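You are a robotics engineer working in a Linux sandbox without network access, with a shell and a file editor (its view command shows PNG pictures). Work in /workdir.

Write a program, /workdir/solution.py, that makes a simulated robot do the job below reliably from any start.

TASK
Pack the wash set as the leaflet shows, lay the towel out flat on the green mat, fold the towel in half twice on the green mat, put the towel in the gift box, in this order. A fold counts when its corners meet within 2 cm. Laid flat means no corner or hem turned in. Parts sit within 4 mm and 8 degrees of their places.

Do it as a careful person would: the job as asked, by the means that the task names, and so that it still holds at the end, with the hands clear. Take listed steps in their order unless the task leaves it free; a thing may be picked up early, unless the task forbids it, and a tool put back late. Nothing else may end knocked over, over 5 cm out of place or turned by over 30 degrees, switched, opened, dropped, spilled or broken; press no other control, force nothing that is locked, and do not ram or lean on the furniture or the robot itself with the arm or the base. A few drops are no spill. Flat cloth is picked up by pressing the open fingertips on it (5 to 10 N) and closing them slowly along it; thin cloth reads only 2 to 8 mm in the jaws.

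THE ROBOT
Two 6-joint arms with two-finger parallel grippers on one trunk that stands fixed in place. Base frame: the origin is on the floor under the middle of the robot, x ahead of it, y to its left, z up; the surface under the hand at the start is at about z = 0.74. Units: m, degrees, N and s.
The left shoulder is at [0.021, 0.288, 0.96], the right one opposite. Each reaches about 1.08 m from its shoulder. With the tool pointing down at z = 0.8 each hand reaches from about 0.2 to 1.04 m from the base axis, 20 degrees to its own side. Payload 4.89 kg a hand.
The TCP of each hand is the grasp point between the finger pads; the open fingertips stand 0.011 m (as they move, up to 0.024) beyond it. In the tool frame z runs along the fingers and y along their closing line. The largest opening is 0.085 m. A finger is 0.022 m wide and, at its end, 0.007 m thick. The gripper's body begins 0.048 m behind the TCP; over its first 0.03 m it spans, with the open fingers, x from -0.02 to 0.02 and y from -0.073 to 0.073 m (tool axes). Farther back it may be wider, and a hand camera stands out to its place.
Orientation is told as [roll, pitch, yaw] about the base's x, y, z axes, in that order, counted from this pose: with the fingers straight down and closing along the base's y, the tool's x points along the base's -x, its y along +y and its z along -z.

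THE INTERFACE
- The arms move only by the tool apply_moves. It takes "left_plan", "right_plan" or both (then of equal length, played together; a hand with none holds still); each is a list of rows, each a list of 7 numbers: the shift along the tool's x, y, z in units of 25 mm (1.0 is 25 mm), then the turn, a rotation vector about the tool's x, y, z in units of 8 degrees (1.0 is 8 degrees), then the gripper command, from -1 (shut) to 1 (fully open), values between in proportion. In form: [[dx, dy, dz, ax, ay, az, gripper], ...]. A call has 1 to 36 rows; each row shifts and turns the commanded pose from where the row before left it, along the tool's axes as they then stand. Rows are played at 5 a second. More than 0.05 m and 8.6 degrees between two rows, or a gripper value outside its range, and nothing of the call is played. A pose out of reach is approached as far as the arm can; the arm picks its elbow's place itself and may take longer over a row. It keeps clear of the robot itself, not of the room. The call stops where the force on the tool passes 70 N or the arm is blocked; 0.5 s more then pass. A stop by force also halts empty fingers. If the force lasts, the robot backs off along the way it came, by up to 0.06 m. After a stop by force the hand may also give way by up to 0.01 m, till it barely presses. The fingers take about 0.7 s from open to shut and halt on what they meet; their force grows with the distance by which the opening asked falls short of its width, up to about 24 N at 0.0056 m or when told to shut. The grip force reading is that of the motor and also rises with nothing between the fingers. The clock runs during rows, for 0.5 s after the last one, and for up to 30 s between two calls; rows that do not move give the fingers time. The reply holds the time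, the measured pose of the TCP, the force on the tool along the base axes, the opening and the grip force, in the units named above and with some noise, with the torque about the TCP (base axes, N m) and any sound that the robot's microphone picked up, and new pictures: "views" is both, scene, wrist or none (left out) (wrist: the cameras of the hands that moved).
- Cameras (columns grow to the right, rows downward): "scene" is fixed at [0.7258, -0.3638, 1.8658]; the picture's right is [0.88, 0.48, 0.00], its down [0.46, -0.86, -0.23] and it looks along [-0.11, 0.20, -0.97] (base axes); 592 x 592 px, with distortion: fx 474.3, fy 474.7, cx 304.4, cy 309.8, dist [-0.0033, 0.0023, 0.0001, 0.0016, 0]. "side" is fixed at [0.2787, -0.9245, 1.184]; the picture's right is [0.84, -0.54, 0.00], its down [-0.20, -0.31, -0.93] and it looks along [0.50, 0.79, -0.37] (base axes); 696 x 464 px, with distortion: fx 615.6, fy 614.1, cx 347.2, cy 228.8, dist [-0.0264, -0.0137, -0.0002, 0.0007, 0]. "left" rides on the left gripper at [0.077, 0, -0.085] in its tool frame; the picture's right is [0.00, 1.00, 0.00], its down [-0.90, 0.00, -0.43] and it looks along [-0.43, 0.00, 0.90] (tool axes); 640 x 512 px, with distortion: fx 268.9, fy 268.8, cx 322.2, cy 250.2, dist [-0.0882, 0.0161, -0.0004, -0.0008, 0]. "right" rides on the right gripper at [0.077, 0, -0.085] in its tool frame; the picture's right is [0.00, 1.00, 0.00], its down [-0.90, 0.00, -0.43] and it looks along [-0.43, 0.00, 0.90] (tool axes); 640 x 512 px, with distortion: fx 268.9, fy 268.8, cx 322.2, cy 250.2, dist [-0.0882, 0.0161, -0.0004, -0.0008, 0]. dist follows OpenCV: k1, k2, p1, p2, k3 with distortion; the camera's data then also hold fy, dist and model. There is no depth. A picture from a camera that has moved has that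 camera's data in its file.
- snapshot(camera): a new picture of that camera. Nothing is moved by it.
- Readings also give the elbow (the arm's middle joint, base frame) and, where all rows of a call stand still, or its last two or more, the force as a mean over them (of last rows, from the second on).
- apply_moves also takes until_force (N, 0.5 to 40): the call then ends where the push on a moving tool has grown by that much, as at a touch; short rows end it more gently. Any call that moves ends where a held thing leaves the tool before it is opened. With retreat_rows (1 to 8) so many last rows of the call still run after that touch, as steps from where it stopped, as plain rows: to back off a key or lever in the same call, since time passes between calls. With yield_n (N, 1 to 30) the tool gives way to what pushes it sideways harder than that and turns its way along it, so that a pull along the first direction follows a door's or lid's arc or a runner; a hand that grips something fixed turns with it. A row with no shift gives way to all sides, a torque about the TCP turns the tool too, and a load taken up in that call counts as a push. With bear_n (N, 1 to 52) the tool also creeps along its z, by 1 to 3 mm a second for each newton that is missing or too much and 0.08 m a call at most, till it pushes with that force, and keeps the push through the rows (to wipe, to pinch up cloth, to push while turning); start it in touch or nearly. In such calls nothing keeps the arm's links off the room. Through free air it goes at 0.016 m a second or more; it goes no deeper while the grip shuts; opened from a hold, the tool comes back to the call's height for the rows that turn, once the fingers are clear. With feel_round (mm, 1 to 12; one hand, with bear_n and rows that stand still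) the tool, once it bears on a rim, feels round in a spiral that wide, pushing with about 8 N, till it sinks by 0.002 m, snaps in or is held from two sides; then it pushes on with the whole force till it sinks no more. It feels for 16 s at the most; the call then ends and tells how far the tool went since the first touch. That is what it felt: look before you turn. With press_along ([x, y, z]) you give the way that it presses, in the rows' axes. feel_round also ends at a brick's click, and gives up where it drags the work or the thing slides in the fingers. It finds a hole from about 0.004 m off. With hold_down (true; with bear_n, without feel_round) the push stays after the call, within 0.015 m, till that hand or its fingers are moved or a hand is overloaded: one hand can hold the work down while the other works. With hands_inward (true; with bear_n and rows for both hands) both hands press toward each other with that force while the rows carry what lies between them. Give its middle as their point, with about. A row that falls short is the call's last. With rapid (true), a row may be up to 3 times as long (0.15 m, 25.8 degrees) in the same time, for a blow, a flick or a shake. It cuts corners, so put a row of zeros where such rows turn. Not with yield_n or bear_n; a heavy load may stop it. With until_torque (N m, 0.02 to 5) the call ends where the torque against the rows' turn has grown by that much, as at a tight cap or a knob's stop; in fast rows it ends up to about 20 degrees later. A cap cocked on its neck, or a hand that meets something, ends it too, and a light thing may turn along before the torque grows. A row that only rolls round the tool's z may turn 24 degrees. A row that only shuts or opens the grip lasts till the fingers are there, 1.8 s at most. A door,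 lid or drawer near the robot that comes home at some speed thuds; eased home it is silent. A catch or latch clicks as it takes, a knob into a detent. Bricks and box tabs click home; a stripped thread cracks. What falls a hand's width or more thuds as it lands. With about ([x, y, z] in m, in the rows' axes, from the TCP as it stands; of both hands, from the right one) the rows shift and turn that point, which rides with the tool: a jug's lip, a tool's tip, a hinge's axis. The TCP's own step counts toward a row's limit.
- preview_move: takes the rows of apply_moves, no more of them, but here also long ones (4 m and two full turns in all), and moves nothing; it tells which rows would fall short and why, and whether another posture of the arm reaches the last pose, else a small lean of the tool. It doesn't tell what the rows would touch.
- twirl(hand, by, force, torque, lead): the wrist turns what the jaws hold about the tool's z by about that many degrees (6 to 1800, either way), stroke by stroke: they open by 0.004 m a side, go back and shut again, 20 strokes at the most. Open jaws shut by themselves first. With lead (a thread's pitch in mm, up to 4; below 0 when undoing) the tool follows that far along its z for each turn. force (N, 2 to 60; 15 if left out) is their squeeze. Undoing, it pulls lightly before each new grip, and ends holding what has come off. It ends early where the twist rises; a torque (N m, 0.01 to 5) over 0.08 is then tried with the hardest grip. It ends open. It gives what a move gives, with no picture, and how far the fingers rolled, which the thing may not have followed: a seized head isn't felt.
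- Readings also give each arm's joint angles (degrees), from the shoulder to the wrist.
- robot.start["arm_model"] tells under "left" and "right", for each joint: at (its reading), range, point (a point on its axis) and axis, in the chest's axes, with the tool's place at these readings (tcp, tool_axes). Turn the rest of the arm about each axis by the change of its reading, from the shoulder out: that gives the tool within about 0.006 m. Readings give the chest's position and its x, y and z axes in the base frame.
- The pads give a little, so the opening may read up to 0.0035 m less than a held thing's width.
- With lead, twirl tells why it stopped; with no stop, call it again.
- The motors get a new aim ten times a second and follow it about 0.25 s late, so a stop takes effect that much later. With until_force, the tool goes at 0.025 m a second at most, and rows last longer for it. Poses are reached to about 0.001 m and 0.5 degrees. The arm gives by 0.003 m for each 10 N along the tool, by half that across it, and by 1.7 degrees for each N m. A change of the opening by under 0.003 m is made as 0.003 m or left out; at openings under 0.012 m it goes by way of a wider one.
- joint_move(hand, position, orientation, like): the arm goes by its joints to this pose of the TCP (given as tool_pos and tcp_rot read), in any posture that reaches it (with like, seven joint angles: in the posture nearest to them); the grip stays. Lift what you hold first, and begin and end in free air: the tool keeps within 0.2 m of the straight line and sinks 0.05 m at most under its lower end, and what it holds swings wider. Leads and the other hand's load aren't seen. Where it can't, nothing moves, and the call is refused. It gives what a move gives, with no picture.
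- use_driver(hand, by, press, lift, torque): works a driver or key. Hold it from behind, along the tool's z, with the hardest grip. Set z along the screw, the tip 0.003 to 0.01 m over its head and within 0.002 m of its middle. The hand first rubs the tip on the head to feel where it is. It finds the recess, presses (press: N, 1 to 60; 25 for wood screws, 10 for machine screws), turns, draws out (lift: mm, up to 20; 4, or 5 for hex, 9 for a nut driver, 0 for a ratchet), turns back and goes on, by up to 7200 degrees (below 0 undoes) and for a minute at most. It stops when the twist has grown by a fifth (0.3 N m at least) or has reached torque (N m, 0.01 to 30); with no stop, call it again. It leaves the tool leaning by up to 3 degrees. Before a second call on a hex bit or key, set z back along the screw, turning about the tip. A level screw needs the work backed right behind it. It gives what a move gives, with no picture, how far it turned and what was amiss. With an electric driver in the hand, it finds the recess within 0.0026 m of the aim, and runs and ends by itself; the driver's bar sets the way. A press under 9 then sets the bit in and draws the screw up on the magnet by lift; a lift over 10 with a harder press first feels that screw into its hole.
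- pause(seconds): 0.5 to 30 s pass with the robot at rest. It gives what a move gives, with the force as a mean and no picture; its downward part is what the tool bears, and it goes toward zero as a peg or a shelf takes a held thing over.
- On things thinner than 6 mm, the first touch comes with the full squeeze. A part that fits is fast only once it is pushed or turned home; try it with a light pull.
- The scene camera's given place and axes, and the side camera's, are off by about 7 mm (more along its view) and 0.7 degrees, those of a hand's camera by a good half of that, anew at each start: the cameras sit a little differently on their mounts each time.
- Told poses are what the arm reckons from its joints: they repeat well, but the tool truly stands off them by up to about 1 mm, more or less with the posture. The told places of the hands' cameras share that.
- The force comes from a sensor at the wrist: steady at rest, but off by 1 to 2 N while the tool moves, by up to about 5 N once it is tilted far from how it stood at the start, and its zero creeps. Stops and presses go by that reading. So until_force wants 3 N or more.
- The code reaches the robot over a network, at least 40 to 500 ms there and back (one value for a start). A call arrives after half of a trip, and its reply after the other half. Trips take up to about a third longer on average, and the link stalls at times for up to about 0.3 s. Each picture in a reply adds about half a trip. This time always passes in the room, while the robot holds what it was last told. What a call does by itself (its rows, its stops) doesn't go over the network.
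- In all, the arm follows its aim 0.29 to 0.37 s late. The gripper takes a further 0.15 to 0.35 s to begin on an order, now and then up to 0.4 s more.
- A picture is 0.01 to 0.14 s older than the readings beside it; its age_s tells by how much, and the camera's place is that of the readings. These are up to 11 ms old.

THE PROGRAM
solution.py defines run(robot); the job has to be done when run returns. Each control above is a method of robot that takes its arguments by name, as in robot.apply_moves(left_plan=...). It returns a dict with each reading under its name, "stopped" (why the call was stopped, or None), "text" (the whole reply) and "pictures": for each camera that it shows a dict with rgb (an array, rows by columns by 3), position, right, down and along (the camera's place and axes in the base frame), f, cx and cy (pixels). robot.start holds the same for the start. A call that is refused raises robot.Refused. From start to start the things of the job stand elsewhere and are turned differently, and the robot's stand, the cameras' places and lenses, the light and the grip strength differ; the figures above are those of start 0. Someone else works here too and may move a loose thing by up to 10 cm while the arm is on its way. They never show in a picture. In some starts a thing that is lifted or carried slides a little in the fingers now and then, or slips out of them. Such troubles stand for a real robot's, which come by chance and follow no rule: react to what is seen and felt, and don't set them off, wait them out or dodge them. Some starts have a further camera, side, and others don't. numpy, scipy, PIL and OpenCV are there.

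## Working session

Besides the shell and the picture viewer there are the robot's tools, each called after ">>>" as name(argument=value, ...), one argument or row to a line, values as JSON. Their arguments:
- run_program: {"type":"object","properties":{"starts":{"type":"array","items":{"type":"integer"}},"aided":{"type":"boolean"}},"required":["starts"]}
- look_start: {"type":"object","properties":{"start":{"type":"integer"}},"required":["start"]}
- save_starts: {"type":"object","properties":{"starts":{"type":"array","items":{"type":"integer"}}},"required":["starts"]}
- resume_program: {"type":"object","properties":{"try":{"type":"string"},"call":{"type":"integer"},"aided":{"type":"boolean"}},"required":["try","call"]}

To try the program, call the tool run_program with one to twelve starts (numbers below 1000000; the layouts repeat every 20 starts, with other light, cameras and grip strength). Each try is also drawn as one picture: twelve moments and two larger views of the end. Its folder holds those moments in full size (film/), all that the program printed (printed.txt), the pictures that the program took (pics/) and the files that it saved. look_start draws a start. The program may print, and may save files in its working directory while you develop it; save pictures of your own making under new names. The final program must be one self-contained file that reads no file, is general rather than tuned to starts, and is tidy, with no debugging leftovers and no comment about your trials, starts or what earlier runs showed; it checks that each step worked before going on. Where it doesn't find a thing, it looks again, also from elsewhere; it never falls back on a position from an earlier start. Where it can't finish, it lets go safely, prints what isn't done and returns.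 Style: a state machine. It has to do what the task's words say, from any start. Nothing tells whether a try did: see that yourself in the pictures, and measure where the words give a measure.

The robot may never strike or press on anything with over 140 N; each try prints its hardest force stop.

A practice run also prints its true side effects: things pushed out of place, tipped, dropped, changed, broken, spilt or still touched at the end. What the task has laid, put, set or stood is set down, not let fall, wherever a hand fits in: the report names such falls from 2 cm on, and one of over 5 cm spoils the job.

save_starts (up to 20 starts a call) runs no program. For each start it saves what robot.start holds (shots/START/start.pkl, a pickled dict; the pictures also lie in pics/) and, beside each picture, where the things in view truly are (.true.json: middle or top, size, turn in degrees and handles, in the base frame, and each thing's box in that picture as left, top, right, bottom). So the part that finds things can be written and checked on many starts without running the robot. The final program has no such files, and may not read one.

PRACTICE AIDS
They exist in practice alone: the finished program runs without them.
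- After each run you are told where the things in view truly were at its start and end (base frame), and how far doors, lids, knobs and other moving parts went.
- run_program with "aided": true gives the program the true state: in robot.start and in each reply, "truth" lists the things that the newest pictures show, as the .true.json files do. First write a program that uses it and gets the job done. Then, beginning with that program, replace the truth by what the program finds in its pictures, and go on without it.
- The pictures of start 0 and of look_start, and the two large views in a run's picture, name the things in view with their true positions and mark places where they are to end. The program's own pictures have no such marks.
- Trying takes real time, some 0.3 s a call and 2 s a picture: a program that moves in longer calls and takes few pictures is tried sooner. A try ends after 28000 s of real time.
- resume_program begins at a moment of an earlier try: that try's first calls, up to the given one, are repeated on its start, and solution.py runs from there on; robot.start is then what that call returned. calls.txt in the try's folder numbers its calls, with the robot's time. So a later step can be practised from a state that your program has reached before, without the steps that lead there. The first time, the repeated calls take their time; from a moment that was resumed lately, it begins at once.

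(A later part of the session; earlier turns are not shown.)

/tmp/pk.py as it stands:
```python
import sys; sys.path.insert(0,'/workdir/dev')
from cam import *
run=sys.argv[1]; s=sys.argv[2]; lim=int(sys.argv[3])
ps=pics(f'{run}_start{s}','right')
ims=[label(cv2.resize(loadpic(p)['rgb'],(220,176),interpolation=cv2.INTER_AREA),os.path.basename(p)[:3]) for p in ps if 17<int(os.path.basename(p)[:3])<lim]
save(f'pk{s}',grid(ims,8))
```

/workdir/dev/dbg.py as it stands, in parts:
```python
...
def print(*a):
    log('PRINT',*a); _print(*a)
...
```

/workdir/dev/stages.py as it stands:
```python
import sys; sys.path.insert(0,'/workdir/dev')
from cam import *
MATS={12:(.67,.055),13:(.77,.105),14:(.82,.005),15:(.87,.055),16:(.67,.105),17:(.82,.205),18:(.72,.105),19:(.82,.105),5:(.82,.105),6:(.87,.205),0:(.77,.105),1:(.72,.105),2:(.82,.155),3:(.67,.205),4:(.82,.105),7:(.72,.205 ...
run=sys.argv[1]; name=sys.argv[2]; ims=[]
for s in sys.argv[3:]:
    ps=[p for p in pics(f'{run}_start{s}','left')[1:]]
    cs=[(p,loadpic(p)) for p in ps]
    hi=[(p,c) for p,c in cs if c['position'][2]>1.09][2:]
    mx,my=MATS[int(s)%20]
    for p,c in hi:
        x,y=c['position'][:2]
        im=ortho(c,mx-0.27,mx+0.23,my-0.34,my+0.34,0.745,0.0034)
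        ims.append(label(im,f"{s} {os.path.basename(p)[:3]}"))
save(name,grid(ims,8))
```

>>> run_program(
  starts=[240,241,242,243,244,247,248,249,250,251,253,255],
)

```text
start 240: the program ran to its end; ended at 551 s after 227 calls; force stops 0; side effects: none; picture: runs/032_start240/film.png
truly, at the start (base frame, m): tooth mug middle [0.62, -0.503, 0.785], turned -72.0 degrees; shampoo bottle middle [0.649, -0.417, 0.786], turned 130.0 degrees; shower gel bottle middle [0.771, -0.551, 0.786], turned -139.0 degrees; toothpaste tube middle [0.59, -0.313, 0.793], turned 129.0 degrees; travel toothbrush middle [0.639, -0.353, 0.797], turned -66.0 degrees; guest soap middle [0.636, -0.257, 0.773], turned 0.0 degrees; floss pack middle [0.585, -0.167, 0.769], turned 69.0 degrees; towel middle [0.763, 0.457, 0.759], its own corners [[0.733, 0.541, 0.745], [0.813, 0.446, 0.742], [0.751, 0.326, 0.743], [0.667, 0.498, 0.744]], 35% lying open; green mat top [0.77, 0.105, 0.742], turned -90.0 degrees; gift box top [0.825, -0.218, 0.744], turned -90.0 degrees; gift box middle [0.825, -0.28, 0.76], turned -90.0 degrees
truly, at the end (base frame, m): tooth mug middle [0.894, -0.358, 0.789], turned -113.0 degrees; shampoo bottle middle [0.894, -0.423, 0.79], turned 80.0 degrees; shower gel bottle middle [0.817, -0.424, 0.79], turned -139.0 degrees; toothpaste tube middle [0.817, -0.341, 0.797], turned -90.0 degrees; travel toothbrush middle [0.818, -0.382, 0.801], turned -90.0 degrees; guest soap middle [0.75, -0.357, 0.777], turned -90.0 degrees; floss pack middle [0.752, -0.419, 0.773], turned 90.0 degrees; towel middle [0.826, -0.217, 0.757], its own corners [[0.752, -0.285, 0.756], [0.751, -0.283, 0.751], [0.762, -0.286, 0.747], [0.76, -0.289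, 0.763]], 26% lying open; green mat top [0.77, 0.105, 0.742], turned -90.0 degrees; gift box top [0.825, -0.218, 0.744], turned -90.0 degrees
The wash set and the folded towel are in the gift box.

start 241: the program ran to its end; ended at 458 s after 216 calls; force stops 0; side effects: none; picture: runs/032_start241/film.png
truly, at the start (base frame, m): tooth mug middle [0.572, -0.392, 0.785], turned -103.0 degrees; shampoo bottle middle [0.54, -0.22, 0.786], turned 53.0 degrees; shower gel bottle middle [0.577, -0.323, 0.786], turned 8.0 degrees; toothpaste tube middle [0.601, -0.193, 0.793], turned -7.0 degrees; travel toothbrush middle [0.633, -0.353, 0.797], turned -88.0 degrees; guest soap middle [0.609, -0.511, 0.773], turned 16.0 degrees; floss pack middle [0.622, -0.27, 0.769], turned -4.0 degrees; towel middle [0.742, 0.375, 0.758], its own corners [[0.744, 0.464, 0.744], [0.793, 0.35, 0.742], [0.681, 0.243, 0.745], [0.665, 0.439, 0.744]], 37% lying open; green mat top [0.72, 0.105, 0.742], turned -90.0 degrees; gift box top [0.775, -0.218, 0.744], turned -90.0 degrees; gift box middle [0.775, -0.28, 0.76], turned -90.0 degrees
truly, at the end (base frame, m): tooth mug middle [0.842, -0.358, 0.789], turned -143.0 degrees; shampoo bottle middle [0.843, -0.421, 0.79], turned 52.0 degrees; shower gel bottle middle [0.767, -0.424, 0.79], turned 8.0 degrees; toothpaste tube middle [0.766, -0.341, 0.797], turned -90.0 degrees; travel toothbrush middle [0.767, -0.382, 0.801], turned -90.0 degrees; guest soap middle [0.701, -0.356, 0.777], turned 90.0 degrees; floss pack middle [0.7, -0.419, 0.773], turned -90.0 degrees; towel middle [0.771, -0.216, 0.756], its own corners [[0.693, -0.283, 0.758], [0.695, -0.284, 0.752], [0.701, -0.283, 0.747],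 [0.706, -0.286, 0.765]], 26% lying open; green mat top [0.72, 0.105, 0.742], turned -90.0 degrees; gift box top [0.775, -0.218, 0.744], turned -90.0 degrees
The wash set and the folded towel are in the gift box.

start 242: the program ran to its end; ended at 2273 s after 813 calls; force stops 0; side effects: none; picture: runs/032_start242/film.png
truly, at the start (base frame, m): tooth mug middle [0.671, -0.368, 0.785], turned 72.0 degrees; shampoo bottle middle [0.669, -0.066, 0.786], turned -80.0 degrees; shower gel bottle middle [0.66, -0.228, 0.786], turned -23.0 degrees; toothpaste tube middle [0.719, -0.14, 0.793], turned 104.0 degrees; travel toothbrush middle [0.694, -0.276, 0.797], turned -84.0 degrees; guest soap middle [0.649, -0.148, 0.773], turned -60.0 degrees; floss pack middle [0.722, -0.214, 0.769], turned -32.0 degrees; towel middle [0.803, 0.422, 0.759], its own corners [[0.814, 0.511, 0.744], [0.844, 0.391, 0.742], [0.729, 0.309, 0.745], [0.732, 0.508, 0.743]], 37% lying open; green mat top [0.82, 0.155, 0.742], turned -90.0 degrees; gift box top [0.875, -0.168, 0.744], turned -90.0 degrees; gift box middle [0.875, -0.23, 0.76], turned -90.0 degrees
truly, at the end (base frame, m): tooth mug middle [0.943, -0.309, 0.789], turned 33.0 degrees; shampoo bottle middle [0.944, -0.372, 0.79], turned -81.0 degrees; shower gel bottle middle [0.868, -0.375, 0.79], turned -3.0 degrees; toothpaste tube middle [0.866, -0.291, 0.797], turned 90.0 degrees; travel toothbrush middle [0.867, -0.332, 0.801], turned -90.0 degrees; guest soap middle [0.8, -0.307, 0.777], turned -90.0 degrees; floss pack middle [0.801, -0.369, 0.773], turned -90.0 degrees; towel middle [0.871, -0.168, 0.756], its own corners [[0.81, -0.236, 0.768], [0.793, -0.233, 0.759], [0.794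, -0.235, 0.751], [0.799, -0.233, 0.747]], 26% lying open; green mat top [0.82, 0.155, 0.742], turned -90.0 degrees; gift box top [0.875, -0.168, 0.744], turned -90.0 degrees
The wash set and the folded towel are in the gift box.

start 243: the program ran to its end; ended at 562 s after 233 calls; force stops 0; side effects: none; picture: runs/032_start243/film.png
truly, at the start (base frame, m): tooth mug middle [0.508, -0.223, 0.785], turned 44.0 degrees; shampoo bottle middle [0.55, -0.039, 0.786], turned -28.0 degrees; shower gel bottle middle [0.571, -0.312, 0.786], turned -108.0 degrees; toothpaste tube middle [0.513, -0.37, 0.793], turned -112.0 degrees; travel toothbrush middle [0.506, -0.127, 0.797], turned -116.0 degrees; guest soap middle [0.721, -0.423, 0.773], turned 87.0 degrees; floss pack middle [0.547, -0.119, 0.769], turned -96.0 degrees; towel middle [0.605, 0.449, 0.758], its own corners [[0.61, 0.538, 0.744], [0.655, 0.422, 0.743], [0.535, 0.32, 0.745], [0.532, 0.512, 0.743]], 37% lying open; green mat top [0.67, 0.205, 0.742], turned -90.0 degrees; gift box top [0.725, -0.118, 0.744], turned -90.0 degrees; gift box middle [0.725, -0.18, 0.76], turned -90.0 degrees
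truly, at the end (base frame, m): tooth mug middle [0.793, -0.258, 0.789], turned 9.0 degrees; shampoo bottle middle [0.793, -0.321, 0.79], turned -28.0 degrees; shower gel bottle middle [0.717, -0.323, 0.79], turned -108.0 degrees; toothpaste tube middle [0.717, -0.241, 0.797], turned 90.0 degrees; travel toothbrush middle [0.717, -0.283, 0.801], turned -90.0 degrees; guest soap middle [0.65, -0.256, 0.777], turned 90.0 degrees; floss pack middle [0.651, -0.319, 0.773], turned -90.0 degrees; towel middle [0.724, -0.117, 0.757], its own corners [[0.652, -0.187, 0.756], [0.652, -0.185, 0.749], [0.661, -0.192, 0.747], [0.658, -0.183, 0.765]], 27% lying open; green mat top [0.67, 0.205, 0.742], turned -90.0 degrees; gift box top [0.725, -0.118, 0.744], turned -90.0 degrees
The wash set and the folded towel are in the gift box.

start 244: the program ran to its end; ended at 435 s after 215 calls; force stops 0; side effects: none; picture: runs/032_start244/film.png
truly, at the start (base frame, m): tooth mug middle [0.687, -0.471, 0.785], turned -111.0 degrees; shampoo bottle middle [0.653, -0.11, 0.786], turned 24.0 degrees; shower gel bottle middle [0.645, -0.347, 0.786], turned -9.0 degrees; toothpaste tube middle [0.725, -0.211, 0.793], turned -164.0 degrees; travel toothbrush middle [0.676, -0.3, 0.797], turned -93.0 degrees; guest soap middle [0.629, -0.163, 0.773], turned -10.0 degrees; floss pack middle [0.714, -0.15, 0.769], turned 143.0 degrees; towel middle [0.801, 0.359, 0.759], its own corners [[0.825, 0.445, 0.744], [0.838, 0.321, 0.742], [0.7, 0.261, 0.745], [0.755, 0.454, 0.743]], 37% lying open; green mat top [0.82, 0.105, 0.742], turned -90.0 degrees; gift box top [0.875, -0.218, 0.744], turned -90.0 degrees
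truly, at the end (base frame, m): tooth mug middle [0.943, -0.357, 0.789], turned -151.0 degrees; shampoo bottle middle [0.943, -0.422, 0.79], turned 24.0 degrees; shower gel bottle middle [0.867, -0.424, 0.79], turned -29.0 degrees; toothpaste tube middle [0.867, -0.34, 0.797], turned 90.0 degrees; travel toothbrush middle [0.867, -0.381, 0.801], turned -90.0 degrees; guest soap middle [0.801, -0.357, 0.777], turned -90.0 degrees; floss pack middle [0.801, -0.419, 0.773], turned 90.0 degrees; towel middle [0.874, -0.213, 0.756], its own corners [[0.805, -0.285, 0.753], [0.798, -0.271, 0.751], [0.808, -0.284, 0.747], [0.808, -0.287, 0.76]], 26% lying open; green mat top [0.82, 0.105, 0.742], turned -90.0 degrees; gift box top [0.875, -0.218, 0.744], turned -90.0 degrees
The wash set and the folded towel are in the gift box.

start 247: the program ran to its end; ended at 570 s after 267 calls; force stops 0; side effects: none; picture: runs/032_start247/film.png
truly, at the start (base frame, m): tooth mug middle [0.616, -0.329, 0.785], turned 85.0 degrees; shampoo bottle middle [0.601, -0.022, 0.786], turned 101.0 degrees; shower gel bottle middle [0.685, -0.39, 0.786], turned 63.0 degrees; toothpaste tube middle [0.624, -0.189, 0.793], turned -125.0 degrees; travel toothbrush middle [0.586, -0.135, 0.797], turned -113.0 degrees; guest soap middle [0.644, -0.086, 0.773], turned 86.0 degrees; floss pack middle [0.654, -0.023, 0.769], turned -61.0 degrees; towel middle [0.784, 0.524, 0.758], its own corners [[0.738, 0.604, 0.745], [0.835, 0.525, 0.742], [0.785, 0.388, 0.745], [0.68, 0.556, 0.743]], 36% lying open; green mat top [0.77, 0.205, 0.742], turned -90.0 degrees; gift box top [0.825, -0.118, 0.744], turned -90.0 degrees; gift box middle [0.825, -0.18, 0.76],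 turned -90.0 degrees
truly, at the end (base frame, m): tooth mug middle [0.893, -0.258, 0.789], turned 45.0 degrees; shampoo bottle middle [0.893, -0.322, 0.79], turned 94.0 degrees; shower gel bottle middle [0.817, -0.325, 0.79], turned 63.0 degrees; toothpaste tube middle [0.817, -0.242, 0.797], turned 90.0 degrees; travel toothbrush middle [0.818, -0.282, 0.801], turned -89.0 degrees; guest soap middle [0.751, -0.256, 0.777], turned 90.0 degrees; floss pack middle [0.751, -0.32, 0.773], turned -90.0 degrees; towel middle [0.822, -0.118, 0.756], its own corners [[0.748, -0.185, 0.758], [0.746, -0.187, 0.752], [0.756, -0.188, 0.747], [0.758, -0.189, 0.762]], 26% lying open; green mat top [0.77, 0.205, 0.742], turned -90.0 degrees; gift box top [0.825, -0.118, 0.744], turned -90.0 degrees
The wash set and the folded towel are in the gift box.

start 248: the program ran to its end; ended at 529 s after 223 calls; force stops 0; side effects: none; picture: runs/032_start248/film.png
truly, at the start (base frame, m): tooth mug middle [0.761, -0.538, 0.785], turned 99.0 degrees; shampoo bottle middle [0.741, -0.417, 0.786], turned 61.0 degrees; shower gel bottle middle [0.675, -0.169, 0.786], turned 28.0 degrees; toothpaste tube middle [0.758, -0.309, 0.793], turned -45.0 degrees; travel toothbrush middle [0.738, -0.358, 0.797], turned -80.0 degrees; guest soap middle [0.754, -0.189, 0.773], turned -118.0 degrees; floss pack middle [0.688, -0.269, 0.769], turned -97.0 degrees; towel middle [0.915, 0.367, 0.757], its own corners [[0.931, 0.455, 0.743], [0.957, 0.333, 0.743], [0.829, 0.259, 0.743], [0.856, 0.445, 0.744]], 37% lying open; green mat top [0.87, 0.055, 0.742], turned -90.0 degrees; gift box top [0.925, -0.268, 0.744], turned -90.0 degrees
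truly, at the end (base frame, m): tooth mug middle [0.993, -0.408, 0.789], turned 129.0 degrees; shampoo bottle middle [0.993, -0.472, 0.79], turned 21.0 degrees; shower gel bottle middle [0.918, -0.474, 0.79], turned 28.0 degrees; toothpaste tube middle [0.917, -0.392, 0.797], turned -90.0 degrees; travel toothbrush middle [0.917, -0.432, 0.801], turned -90.0 degrees; guest soap middle [0.85, -0.406, 0.777], turned -90.0 degrees; floss pack middle [0.851, -0.47, 0.773], turned -90.0 degrees; towel middle [0.921, -0.266, 0.756], its own corners [[0.845, -0.334, 0.76], [0.847, -0.336, 0.752], [0.852, -0.332, 0.747], [0.86, -0.337, 0.765]], 26% lying open; green mat top [0.87, 0.055, 0.742], turned -90.0 degrees; gift box top [0.925, -0.268, 0.744], turned -90.0 degrees
The wash set and the folded towel are in the gift box.

start 249: the program ran to its end; ended at 634 s after 304 calls; force stops 0; side effects: none; picture: runs/032_start249/film.png
truly, at the start (base frame, m): tooth mug middle [0.651, -0.5, 0.785], turned -124.0 degrees; shampoo bottle middle [0.614, -0.181, 0.786], turned -1.0 degrees; shower gel bottle middle [0.65, -0.424, 0.786], turned 74.0 degrees; toothpaste tube middle [0.636, -0.259, 0.793], turned 7.0 degrees; travel toothbrush middle [0.664, -0.344, 0.797], turned -105.0 degrees; guest soap middle [0.612, -0.316, 0.773], turned -79.0 degrees; floss pack middle [0.563, -0.175, 0.769], turned 88.0 degrees; towel middle [0.742, 0.357, 0.757], its own corners [[0.73, 0.445, 0.744], [0.798, 0.341, 0.743], [0.687, 0.219, 0.745], [0.655, 0.413, 0.743]], 37% lying open; green mat top [0.77, 0.055, 0.742], turned -90.0 degrees; gift box top [0.825, -0.268, 0.744], turned -90.0 degrees; gift box middle [0.825, -0.33, 0.76], turned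 -90.0 degrees
truly, at the end (base frame, m): tooth mug middle [0.892, -0.407, 0.789], turned -165.0 degrees; shampoo bottle middle [0.892, -0.472, 0.79], turned -2.0 degrees; shower gel bottle middle [0.816, -0.474, 0.79], turned 76.0 degrees; toothpaste tube middle [0.816, -0.39, 0.797], turned 90.0 degrees; travel toothbrush middle [0.816, -0.432, 0.801], turned -90.0 degrees; guest soap middle [0.749, -0.405, 0.777], turned -90.0 degrees; floss pack middle [0.75, -0.469, 0.773], turned 90.0 degrees; towel middle [0.823, -0.266, 0.756], its own corners [[0.75, -0.335, 0.757], [0.749, -0.33, 0.75], [0.757, -0.335, 0.747], [0.761, -0.338, 0.763]], 26% lying open; green mat top [0.77, 0.055, 0.742], turned -90.0 degrees; gift box top [0.825, -0.267, 0.744], turned -90.0 degrees
The wash set and the folded towel are in the gift box.

start 250: the program ran to its end; ended at 522 s after 236 calls; force stops 0; side effects: none; picture: runs/032_start250/film.png
truly, at the start (base frame, m): tooth mug middle [0.539, -0.594, 0.785], turned -151.0 degrees; shampoo bottle middle [0.568, -0.229, 0.786], turned -111.0 degrees; shower gel bottle middle [0.515, -0.516, 0.786], turned 114.0 degrees; toothpaste tube middle [0.565, -0.458, 0.793], turned 6.0 degrees; travel toothbrush middle [0.572, -0.418, 0.797], turned -90.0 degrees; guest soap middle [0.495, -0.367, 0.773], turned 89.0 degrees; floss pack middle [0.551, -0.332, 0.769], turned -15.0 degrees; towel middle [0.699, 0.331, 0.757], its own corners [[0.663, 0.415, 0.744], [0.757, 0.329, 0.742], [0.693, 0.193, 0.745], [0.588, 0.366, 0.744]], 37% lying open; green mat top [0.67, 0.005, 0.742], turned -90.0 degrees; gift box top [0.725, -0.318, 0.744], turned -90.0 degrees; gift box middle [0.725, -0.38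, 0.76], turned -90.0 degrees
truly, at the end (base frame, m): tooth mug middle [0.794, -0.459, 0.789], turned 168.0 degrees; shampoo bottle middle [0.794, -0.522, 0.79], turned -111.0 degrees; shower gel bottle middle [0.718, -0.523, 0.79], turned 115.0 degrees; toothpaste tube middle [0.717, -0.441, 0.797], turned -90.0 degrees; travel toothbrush middle [0.718, -0.482, 0.801], turned -89.0 degrees; guest soap middle [0.651, -0.457, 0.777], turned 91.0 degrees; floss pack middle [0.652, -0.519, 0.773], turned -90.0 degrees; towel middle [0.719, -0.316, 0.756], its own corners [[0.644, -0.385, 0.757], [0.646, -0.389, 0.752], [0.654, -0.388, 0.747], [0.655, -0.383, 0.766]], 26% lying open; green mat top [0.67, 0.005, 0.742], turned -90.0 degrees; gift box top [0.725, -0.318, 0.744], turned -90.0 degrees
The wash set and the folded towel are in the gift box.

start 251: the program ran to its end; ended at 458 s after 215 calls; force stops 0; side effects: none; picture: runs/032_start251/film.png
truly, at the start (base frame, m): tooth mug middle [0.809, -0.554, 0.785], turned -83.0 degrees; shampoo bottle middle [0.721, -0.149, 0.787], turned 100.0 degrees; shower gel bottle middle [0.716, -0.397, 0.786], turned -8.0 degrees; toothpaste tube middle [0.692, -0.474, 0.793], turned -76.0 degrees; travel toothbrush middle [0.767, -0.403, 0.797], turned -77.0 degrees; guest soap middle [0.749, -0.299, 0.773], turned 10.0 degrees; floss pack middle [0.694, -0.217, 0.769], turned -75.0 degrees; towel middle [0.841, 0.357, 0.758], its own corners [[0.846, 0.446, 0.744], [0.891, 0.331, 0.743], [0.768, 0.228, 0.745], [0.768, 0.423, 0.744]], 37% lying open; green mat top [0.87, 0.055, 0.742], turned -90.0 degrees; gift box top [0.925, -0.268, 0.744], turned -90.0 degrees
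truly, at the end (base frame, m): tooth mug middle [0.993, -0.408, 0.789], turned -52.0 degrees; shampoo bottle middle [0.993, -0.471, 0.79], turned 100.0 degrees; shower gel bottle middle [0.917, -0.474, 0.79], turned -18.0 degrees; toothpaste tube middle [0.917, -0.39, 0.797], turned 90.0 degrees; travel toothbrush middle [0.917, -0.432, 0.801], turned -90.0 degrees; guest soap middle [0.85, -0.406, 0.777], turned 90.0 degrees; floss pack middle [0.851, -0.468, 0.773], turned -90.0 degrees; towel middle [0.922, -0.266, 0.756], its own corners [[0.849, -0.335, 0.757], [0.85, -0.336, 0.751], [0.863, -0.341, 0.747], [0.855, -0.332, 0.764]], 26% lying open; green mat top [0.87, 0.055, 0.742], turned -90.0 degrees; gift box top [0.925, -0.268, 0.744], turned -90.0 degrees
The wash set and the folded towel are in the gift box.

start 253: the program ran to its end; ended at 464 s after 230 calls; force stops 0; side effects: none; picture: runs/032_start253/film.png
truly, at the start (base frame, m): tooth mug middle [0.645, -0.449, 0.785], turned 163.0 degrees; shampoo bottle middle [0.639, -0.366, 0.786], turned 60.0 degrees; shower gel bottle middle [0.657, -0.193, 0.786], turned 41.0 degrees; toothpaste tube middle [0.593, -0.114, 0.793], turned -73.0 degrees; travel toothbrush middle [0.686, -0.305, 0.797], turned -102.0 degrees; guest soap middle [0.591, -0.187, 0.773], turned -156.0 degrees; floss pack middle [0.597, -0.279, 0.769], turned 142.0 degrees; towel middle [0.709, 0.383, 0.757], its own corners [[0.68, 0.471, 0.745], [0.767, 0.373, 0.743], [0.686, 0.24, 0.745], [0.612, 0.422, 0.744]], 38% lying open; green mat top [0.77, 0.105, 0.742], turned -90.0 degrees; gift box top [0.825, -0.218, 0.744], turned -90.0 degrees; gift box middle [0.825, -0.28, 0.76],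 turned -90.0 degrees
truly, at the end (base frame, m): tooth mug middle [0.893, -0.358, 0.789], turned 123.0 degrees; shampoo bottle middle [0.892, -0.422, 0.79], turned 0.0 degrees; shower gel bottle middle [0.817, -0.424, 0.79], turned 41.0 degrees; toothpaste tube middle [0.818, -0.341, 0.797], turned 90.0 degrees; travel toothbrush middle [0.818, -0.382, 0.801], turned -90.0 degrees; guest soap middle [0.751, -0.356, 0.777], turned -90.0 degrees; floss pack middle [0.75, -0.419, 0.773], turned 90.0 degrees; towel middle [0.821, -0.218, 0.756], its own corners [[0.747, -0.288, 0.757], [0.744, -0.286, 0.751], [0.756, -0.289, 0.747], [0.752, -0.283, 0.765]], 25% lying open; green mat top [0.77, 0.105, 0.742], turned -90.0 degrees; gift box top [0.825, -0.218, 0.744], turned -90.0 degrees
The wash set and the folded towel are in the gift box.

start 255: the program ran to its end; ended at 460 s after 214 calls; force stops 0; side effects: none; picture: runs/032_start255/film.png
truly, at the start (base frame, m): tooth mug middle [0.767, -0.582, 0.785], turned -18.0 degrees; shampoo bottle middle [0.766, -0.21, 0.786], turned -46.0 degrees; shower gel bottle middle [0.693, -0.42, 0.786], turned 70.0 degrees; toothpaste tube middle [0.703, -0.264, 0.793], turned -3.0 degrees; travel toothbrush middle [0.76, -0.379, 0.797], turned -88.0 degrees; guest soap middle [0.757, -0.309, 0.773], turned -76.0 degrees; floss pack middle [0.704, -0.185, 0.769], turned -93.0 degrees; towel middle [0.805, 0.359, 0.758], its own corners [[0.779, 0.446, 0.745], [0.858, 0.348, 0.742], [0.777, 0.223, 0.745], [0.713, 0.405, 0.743]], 36% lying open; green mat top [0.87, 0.055, 0.742], turned -90.0 degrees; gift box top [0.925, -0.268, 0.744], turned -90.0 degrees
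truly, at the end (base frame, m): tooth mug middle [0.992, -0.408, 0.789], turned 12.0 degrees; shampoo bottle middle [0.993, -0.471, 0.79], turned -46.0 degrees; shower gel bottle middle [0.918, -0.474, 0.79], turned 69.0 degrees; toothpaste tube middle [0.918, -0.39, 0.797], turned -89.0 degrees; travel toothbrush middle [0.917, -0.431, 0.801], turned -90.0 degrees; guest soap middle [0.851, -0.407, 0.777], turned -90.0 degrees; floss pack middle [0.851, -0.469, 0.773], turned -90.0 degrees; towel middle [0.924, -0.267, 0.756], its own corners [[0.844, -0.33, 0.759], [0.848, -0.337, 0.753], [0.855, -0.333, 0.747], [0.857, -0.333, 0.764]], 26% lying open; green mat top [0.87, 0.055, 0.742], turned -90.0 degrees; gift box top [0.925, -0.268, 0.744], turned -90.0 degrees
The wash set and the folded towel are in the gift box.
```

```bash
cd /workdir
cat > /tmp/m32.py <<'EOF'
import numpy as np
C={240:[[0.752,-0.285,0.756],[0.751,-0.283,0.751],[0.762,-0.286,0.747],[0.76,-0.289,0.763]],
241:[[0.693,-0.283,0.758],[0.695,-0.284,0.752],[0.701,-0.283,0.747],[0.706,-0.286,0.765]],
242:[[0.81,-0.236,0.768],[0.793,-0.233,0.759],[0.794,-0.235,0.751],[0.799,-0.233,0.747]],
243:[[0.652,-0.187,0.756],[0.652,-0.185,0.749],[0.661,-0.192,0.747],[0.658,-0.183,0.765]],
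244:[[0.805,-0.285,0.753],[0.798,-0.271,0.751],[0.808,-0.284,0.747],[0.808,-0.287,0.76]],
247:[[0.748,-0.185,0.758],[0.746,-0.187,0.752],[0.756,-0.188,0.747],[0.758,-0.189,0.762]],
248:[[0.845,-0.334,0.76],[0.847,-0.336,0.752],[0.852,-0.332,0.747],[0.86,-0.337,0.765]],
249:[[0.75,-0.335,0.757],[0.749,-0.33,0.75],[0.757,-0.335,0.747],[0.761,-0.338,0.763]],
250:[[0.644,-0.385,0.757],[0.646,-0.389,0.752],[0.654,-0.388,0.747],[0.655,-0.383,0.766]],
251:[[0.849,-0.335,0.757],[0.85,-0.336,0.751],[0.863,-0.341,0.747],[0.855,-0.332,0.764]],
253:[[0.747,-0.288,0.757],[0.744,-0.286,0.751],[0.756,-0.289,0.747],[0.752,-0.283,0.765]],
255:[[0.844,-0.33,0.759],[0.848,-0.337,0.753],[0.855,-0.333,0.747],[0.857,-0.333,0.764]]}
# box top, then mug, shampoo, gel, paste, brush, soap, floss (mm)
I={240:[(825,-218),(894,-358),(894,-423),(817,-424),(817,-341),(818,-382),(750,-357),(752,-419)],
241:[(775,-218),(842,-358),(843,-421),(767,-424),(766,-341),(767,-382),(701,-356),(700,-419)],
242:[(875,-168),(943,-309),(944,-372),(868,-375),(866,-291),(867,-332),(800,-307),(801,-369)],
243:[(725,-118),(793,-258),(793,-321),(717,-323),(717,-241),(717,-283),(650,-256),(651,-319)],
244:[(875,-218),(943,-357),(943,-422),(867,-424),(867,-340),(867,-381),(801,-357),(801,-419)],
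247:[(825,-118),(893,-258),(893,-322),(817,-325),(817,-242),(818,-282),(751,-256),(751,-320)],
248:[(925,-268),(993,-408),(993,-472),(918,-474),(917,-392),(917,-432),(850,-406),(851,-470)],
249:[(825,-267),(892,-407),(892,-472),(816,-474),(816,-390),(816,-432),(749,-405),(750,-469)],
250:[(725,-318),(794,-459),(794,-522),(718,-523),(717,-441),(718,-482),(651,-457),(652,-519)],
251:[(925,-268),(993,-408),(993,-471),(917,-474),(917,-390),(917,-432),(850,-406),(851,-468)],
253:[(825,-218),(893,-358),(892,-422),(817,-424),(818,-341),(818,-382),(751,-356),(750,-419)],
255:[(925,-268),(992,-408),(993,-471),(918,-474),(918,-390),(917,-431),(851,-407),(851,-469)]}
P=np.array([(68,-78),(68,-142),(-8,-144),(-8,-61),(-8,-102),(-74,-76),(-74,-139)])+(0,-62)
for s,c in C.items():
    c=np.array(c)*1000; d=c[:,None]-c; i=np.array(I[s])
    print(s,'corners xy %.1f'%np.linalg.norm(d[...,:2],axis=-1).max(),'3d %.1f'%np.linalg.norm(d,axis=-1).max(),'items %.1f'%np.linalg.norm(i[1:]-i[0]-P,axis=1).max())
EOF
python3 /tmp/m32.py
sed -i 's/7:(.72,.205)/7:(.77,.205)/; s/mx+0.23,my-0.34,my+0.34,0.745,0.0034/mx+0.25,my-0.30,my+0.32,0.745,0.004/; s/grid(ims,8)/grid(ims,11)/' dev/stages.py
python3 dev/stages.py 032 st032a 242; python3 dev/stages.py 032 st032b 240 241 243 244 247 248 249 250 251 253 255
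for s in 240 241 242 243 244 247 248 249 250 251 253 255; do echo $s $(ls runs/032_start$s/pics/*_left.png | sed -n 2p | xargs basename) $(ls runs/032_start$s/pics/*_right.png | wc -l); done
```

```text
240 corners xy 11.4 3d 16.4 items 1.4
241 corners xy 13.3 3d 18.9 items 1.0
242 corners xy 17.3 3d 23.9 items 1.4
243 corners xy 11.4 3d 20.3 items 1.0
244 corners xy 18.9 3d 20.9 items 1.0
247 corners xy 12.2 3d 15.7 items 1.0
248 corners xy 15.3 3d 20.3 items 1.0
249 corners xy 14.4 3d 19.4 items 2.0
250 corners xy 11.2 3d 19.7 items 1.4
251 corners xy 15.2 3d 20.8 items 1.0
253 corners xy 12.4 3d 19.4 items 1.0
255 corners xy 13.3 3d 17.1 items 1.4
240 165_left.png 43
241 163_left.png 42
242 163_left.png 86
243 176_left.png 42
244 161_left.png 42
247 201_left.png 51
248 162_left.png 42
249 260_left.png 49
250 174_left.png 42
251 160_left.png 43
253 166_left.png 43
255 160_left.png 42
```

View /workdir/v/st032a.png

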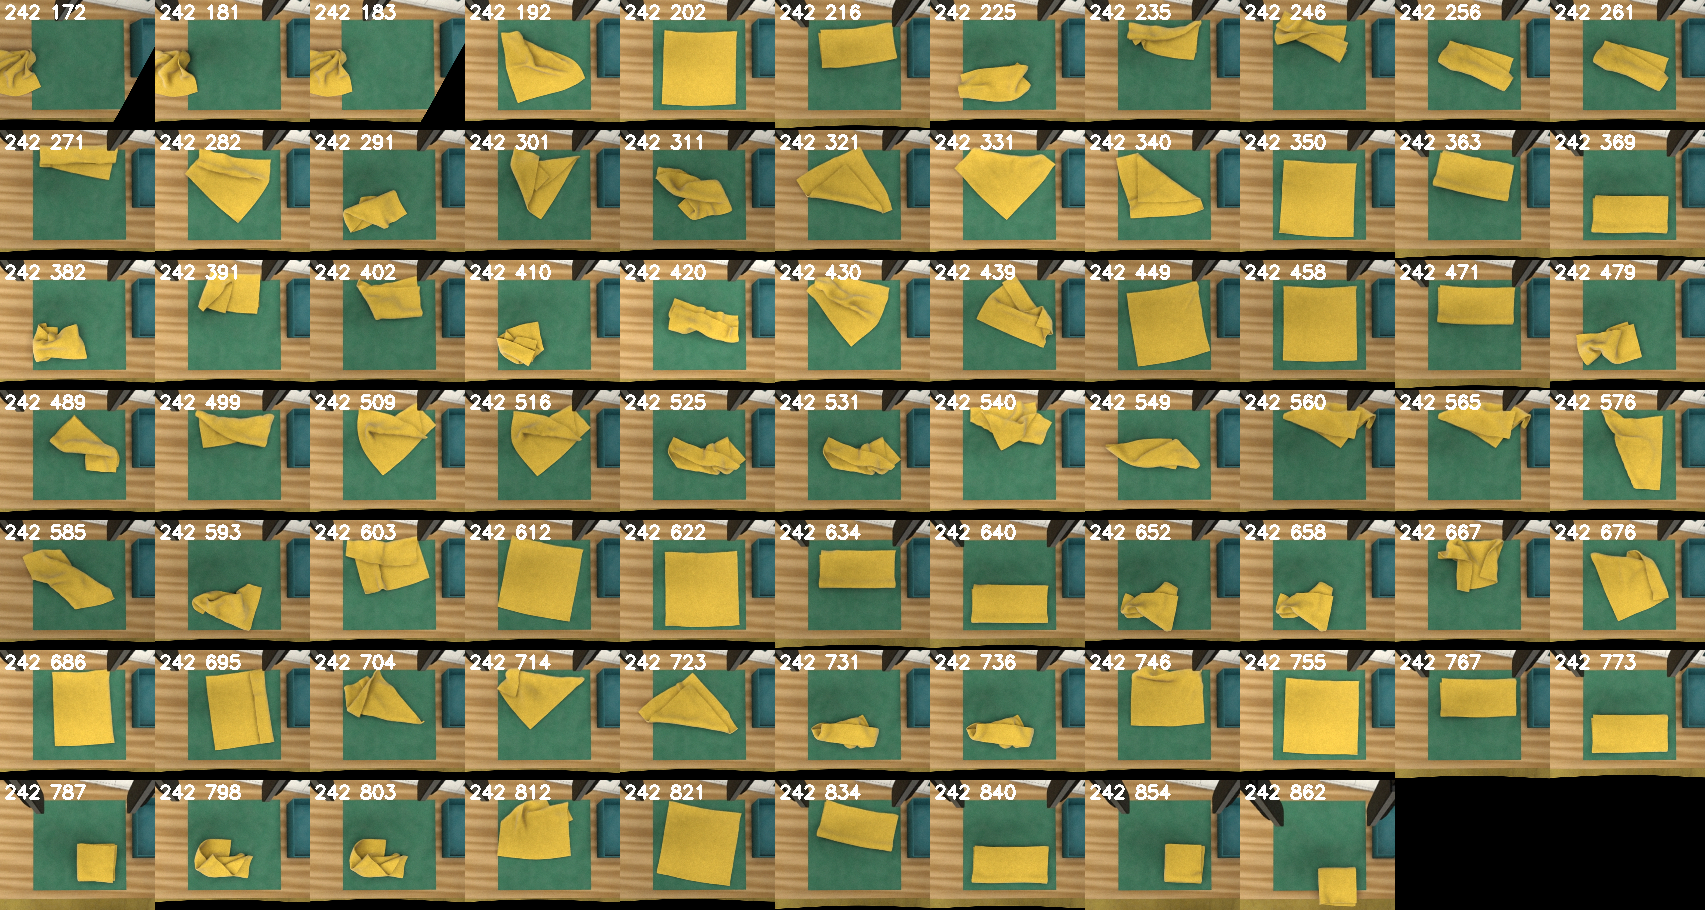

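View /workdir/v/st032b.png

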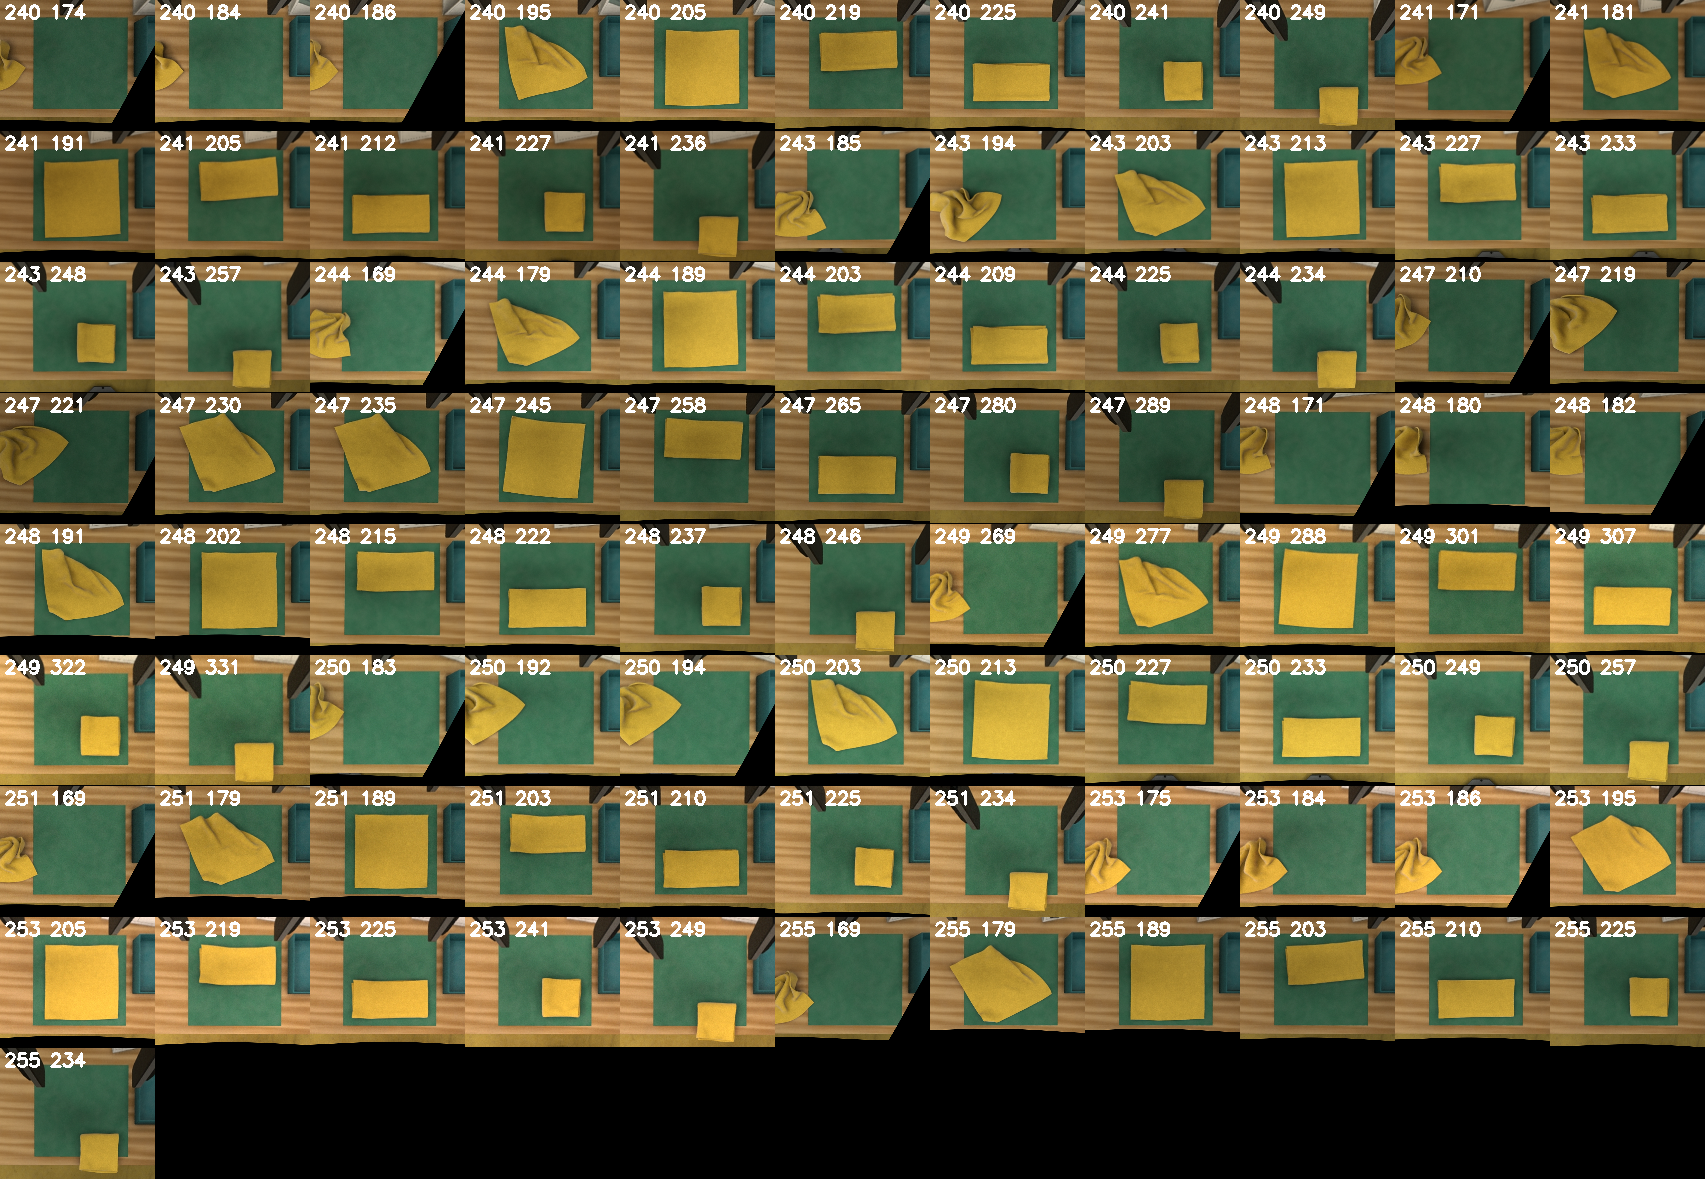

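```bash
cd /workdir; sed -i 's/(220,176)/(180,144)/; s/grid(ims,8)/grid(ims,10)/' /tmp/pk.py; python3 /tmp/pk.py 032 247 201; python3 /tmp/pk.py 032 249 260; python3 /tmp/pk.py 031 212 192
python3 - <<'EOF'
import cv2,numpy as np
cv2.imwrite('/workdir/v/pk3.png',np.vstack([cv2.copyMakeBorder(cv2.imread(f'/workdir/v/pk{s}.png'),0,12,0,0,0,value=(255,255,255)) for s in (247,249)]))
EOF
for r in runs/03[012]_start2*; do echo -n "$(basename $r | cut -c10-):$(ls $r/pics/*_right.png | awk -F/ -v l=$(ls $r/pics/*_left.png | sed -n 2p | xargs basename | cut -c1-3) '{if (substr($NF,1,3)+0<l+0) n++} END{print n "/" l}') "; done
```

```text
200:36/160 201:36/163 202:36/158 203:36/162 204:36/161 205:37/195 206:45/203 207:36/163 208:36/158 209:36/160 210:36/163 211:36/158 212:37/192 213:36/174 214:36/170 215:42/299 216:36/162 217:36/164 218:36/157 219:40/171 225:36/177 226:36/160 232:36/160 234:37/176 240:37/165 241:36/163 242:36/163 243:36/176 244:36/161 247:44/201 248:36/162 249:43/260 250:36/174 251:37/160 253:37/166 255:36/160 
```

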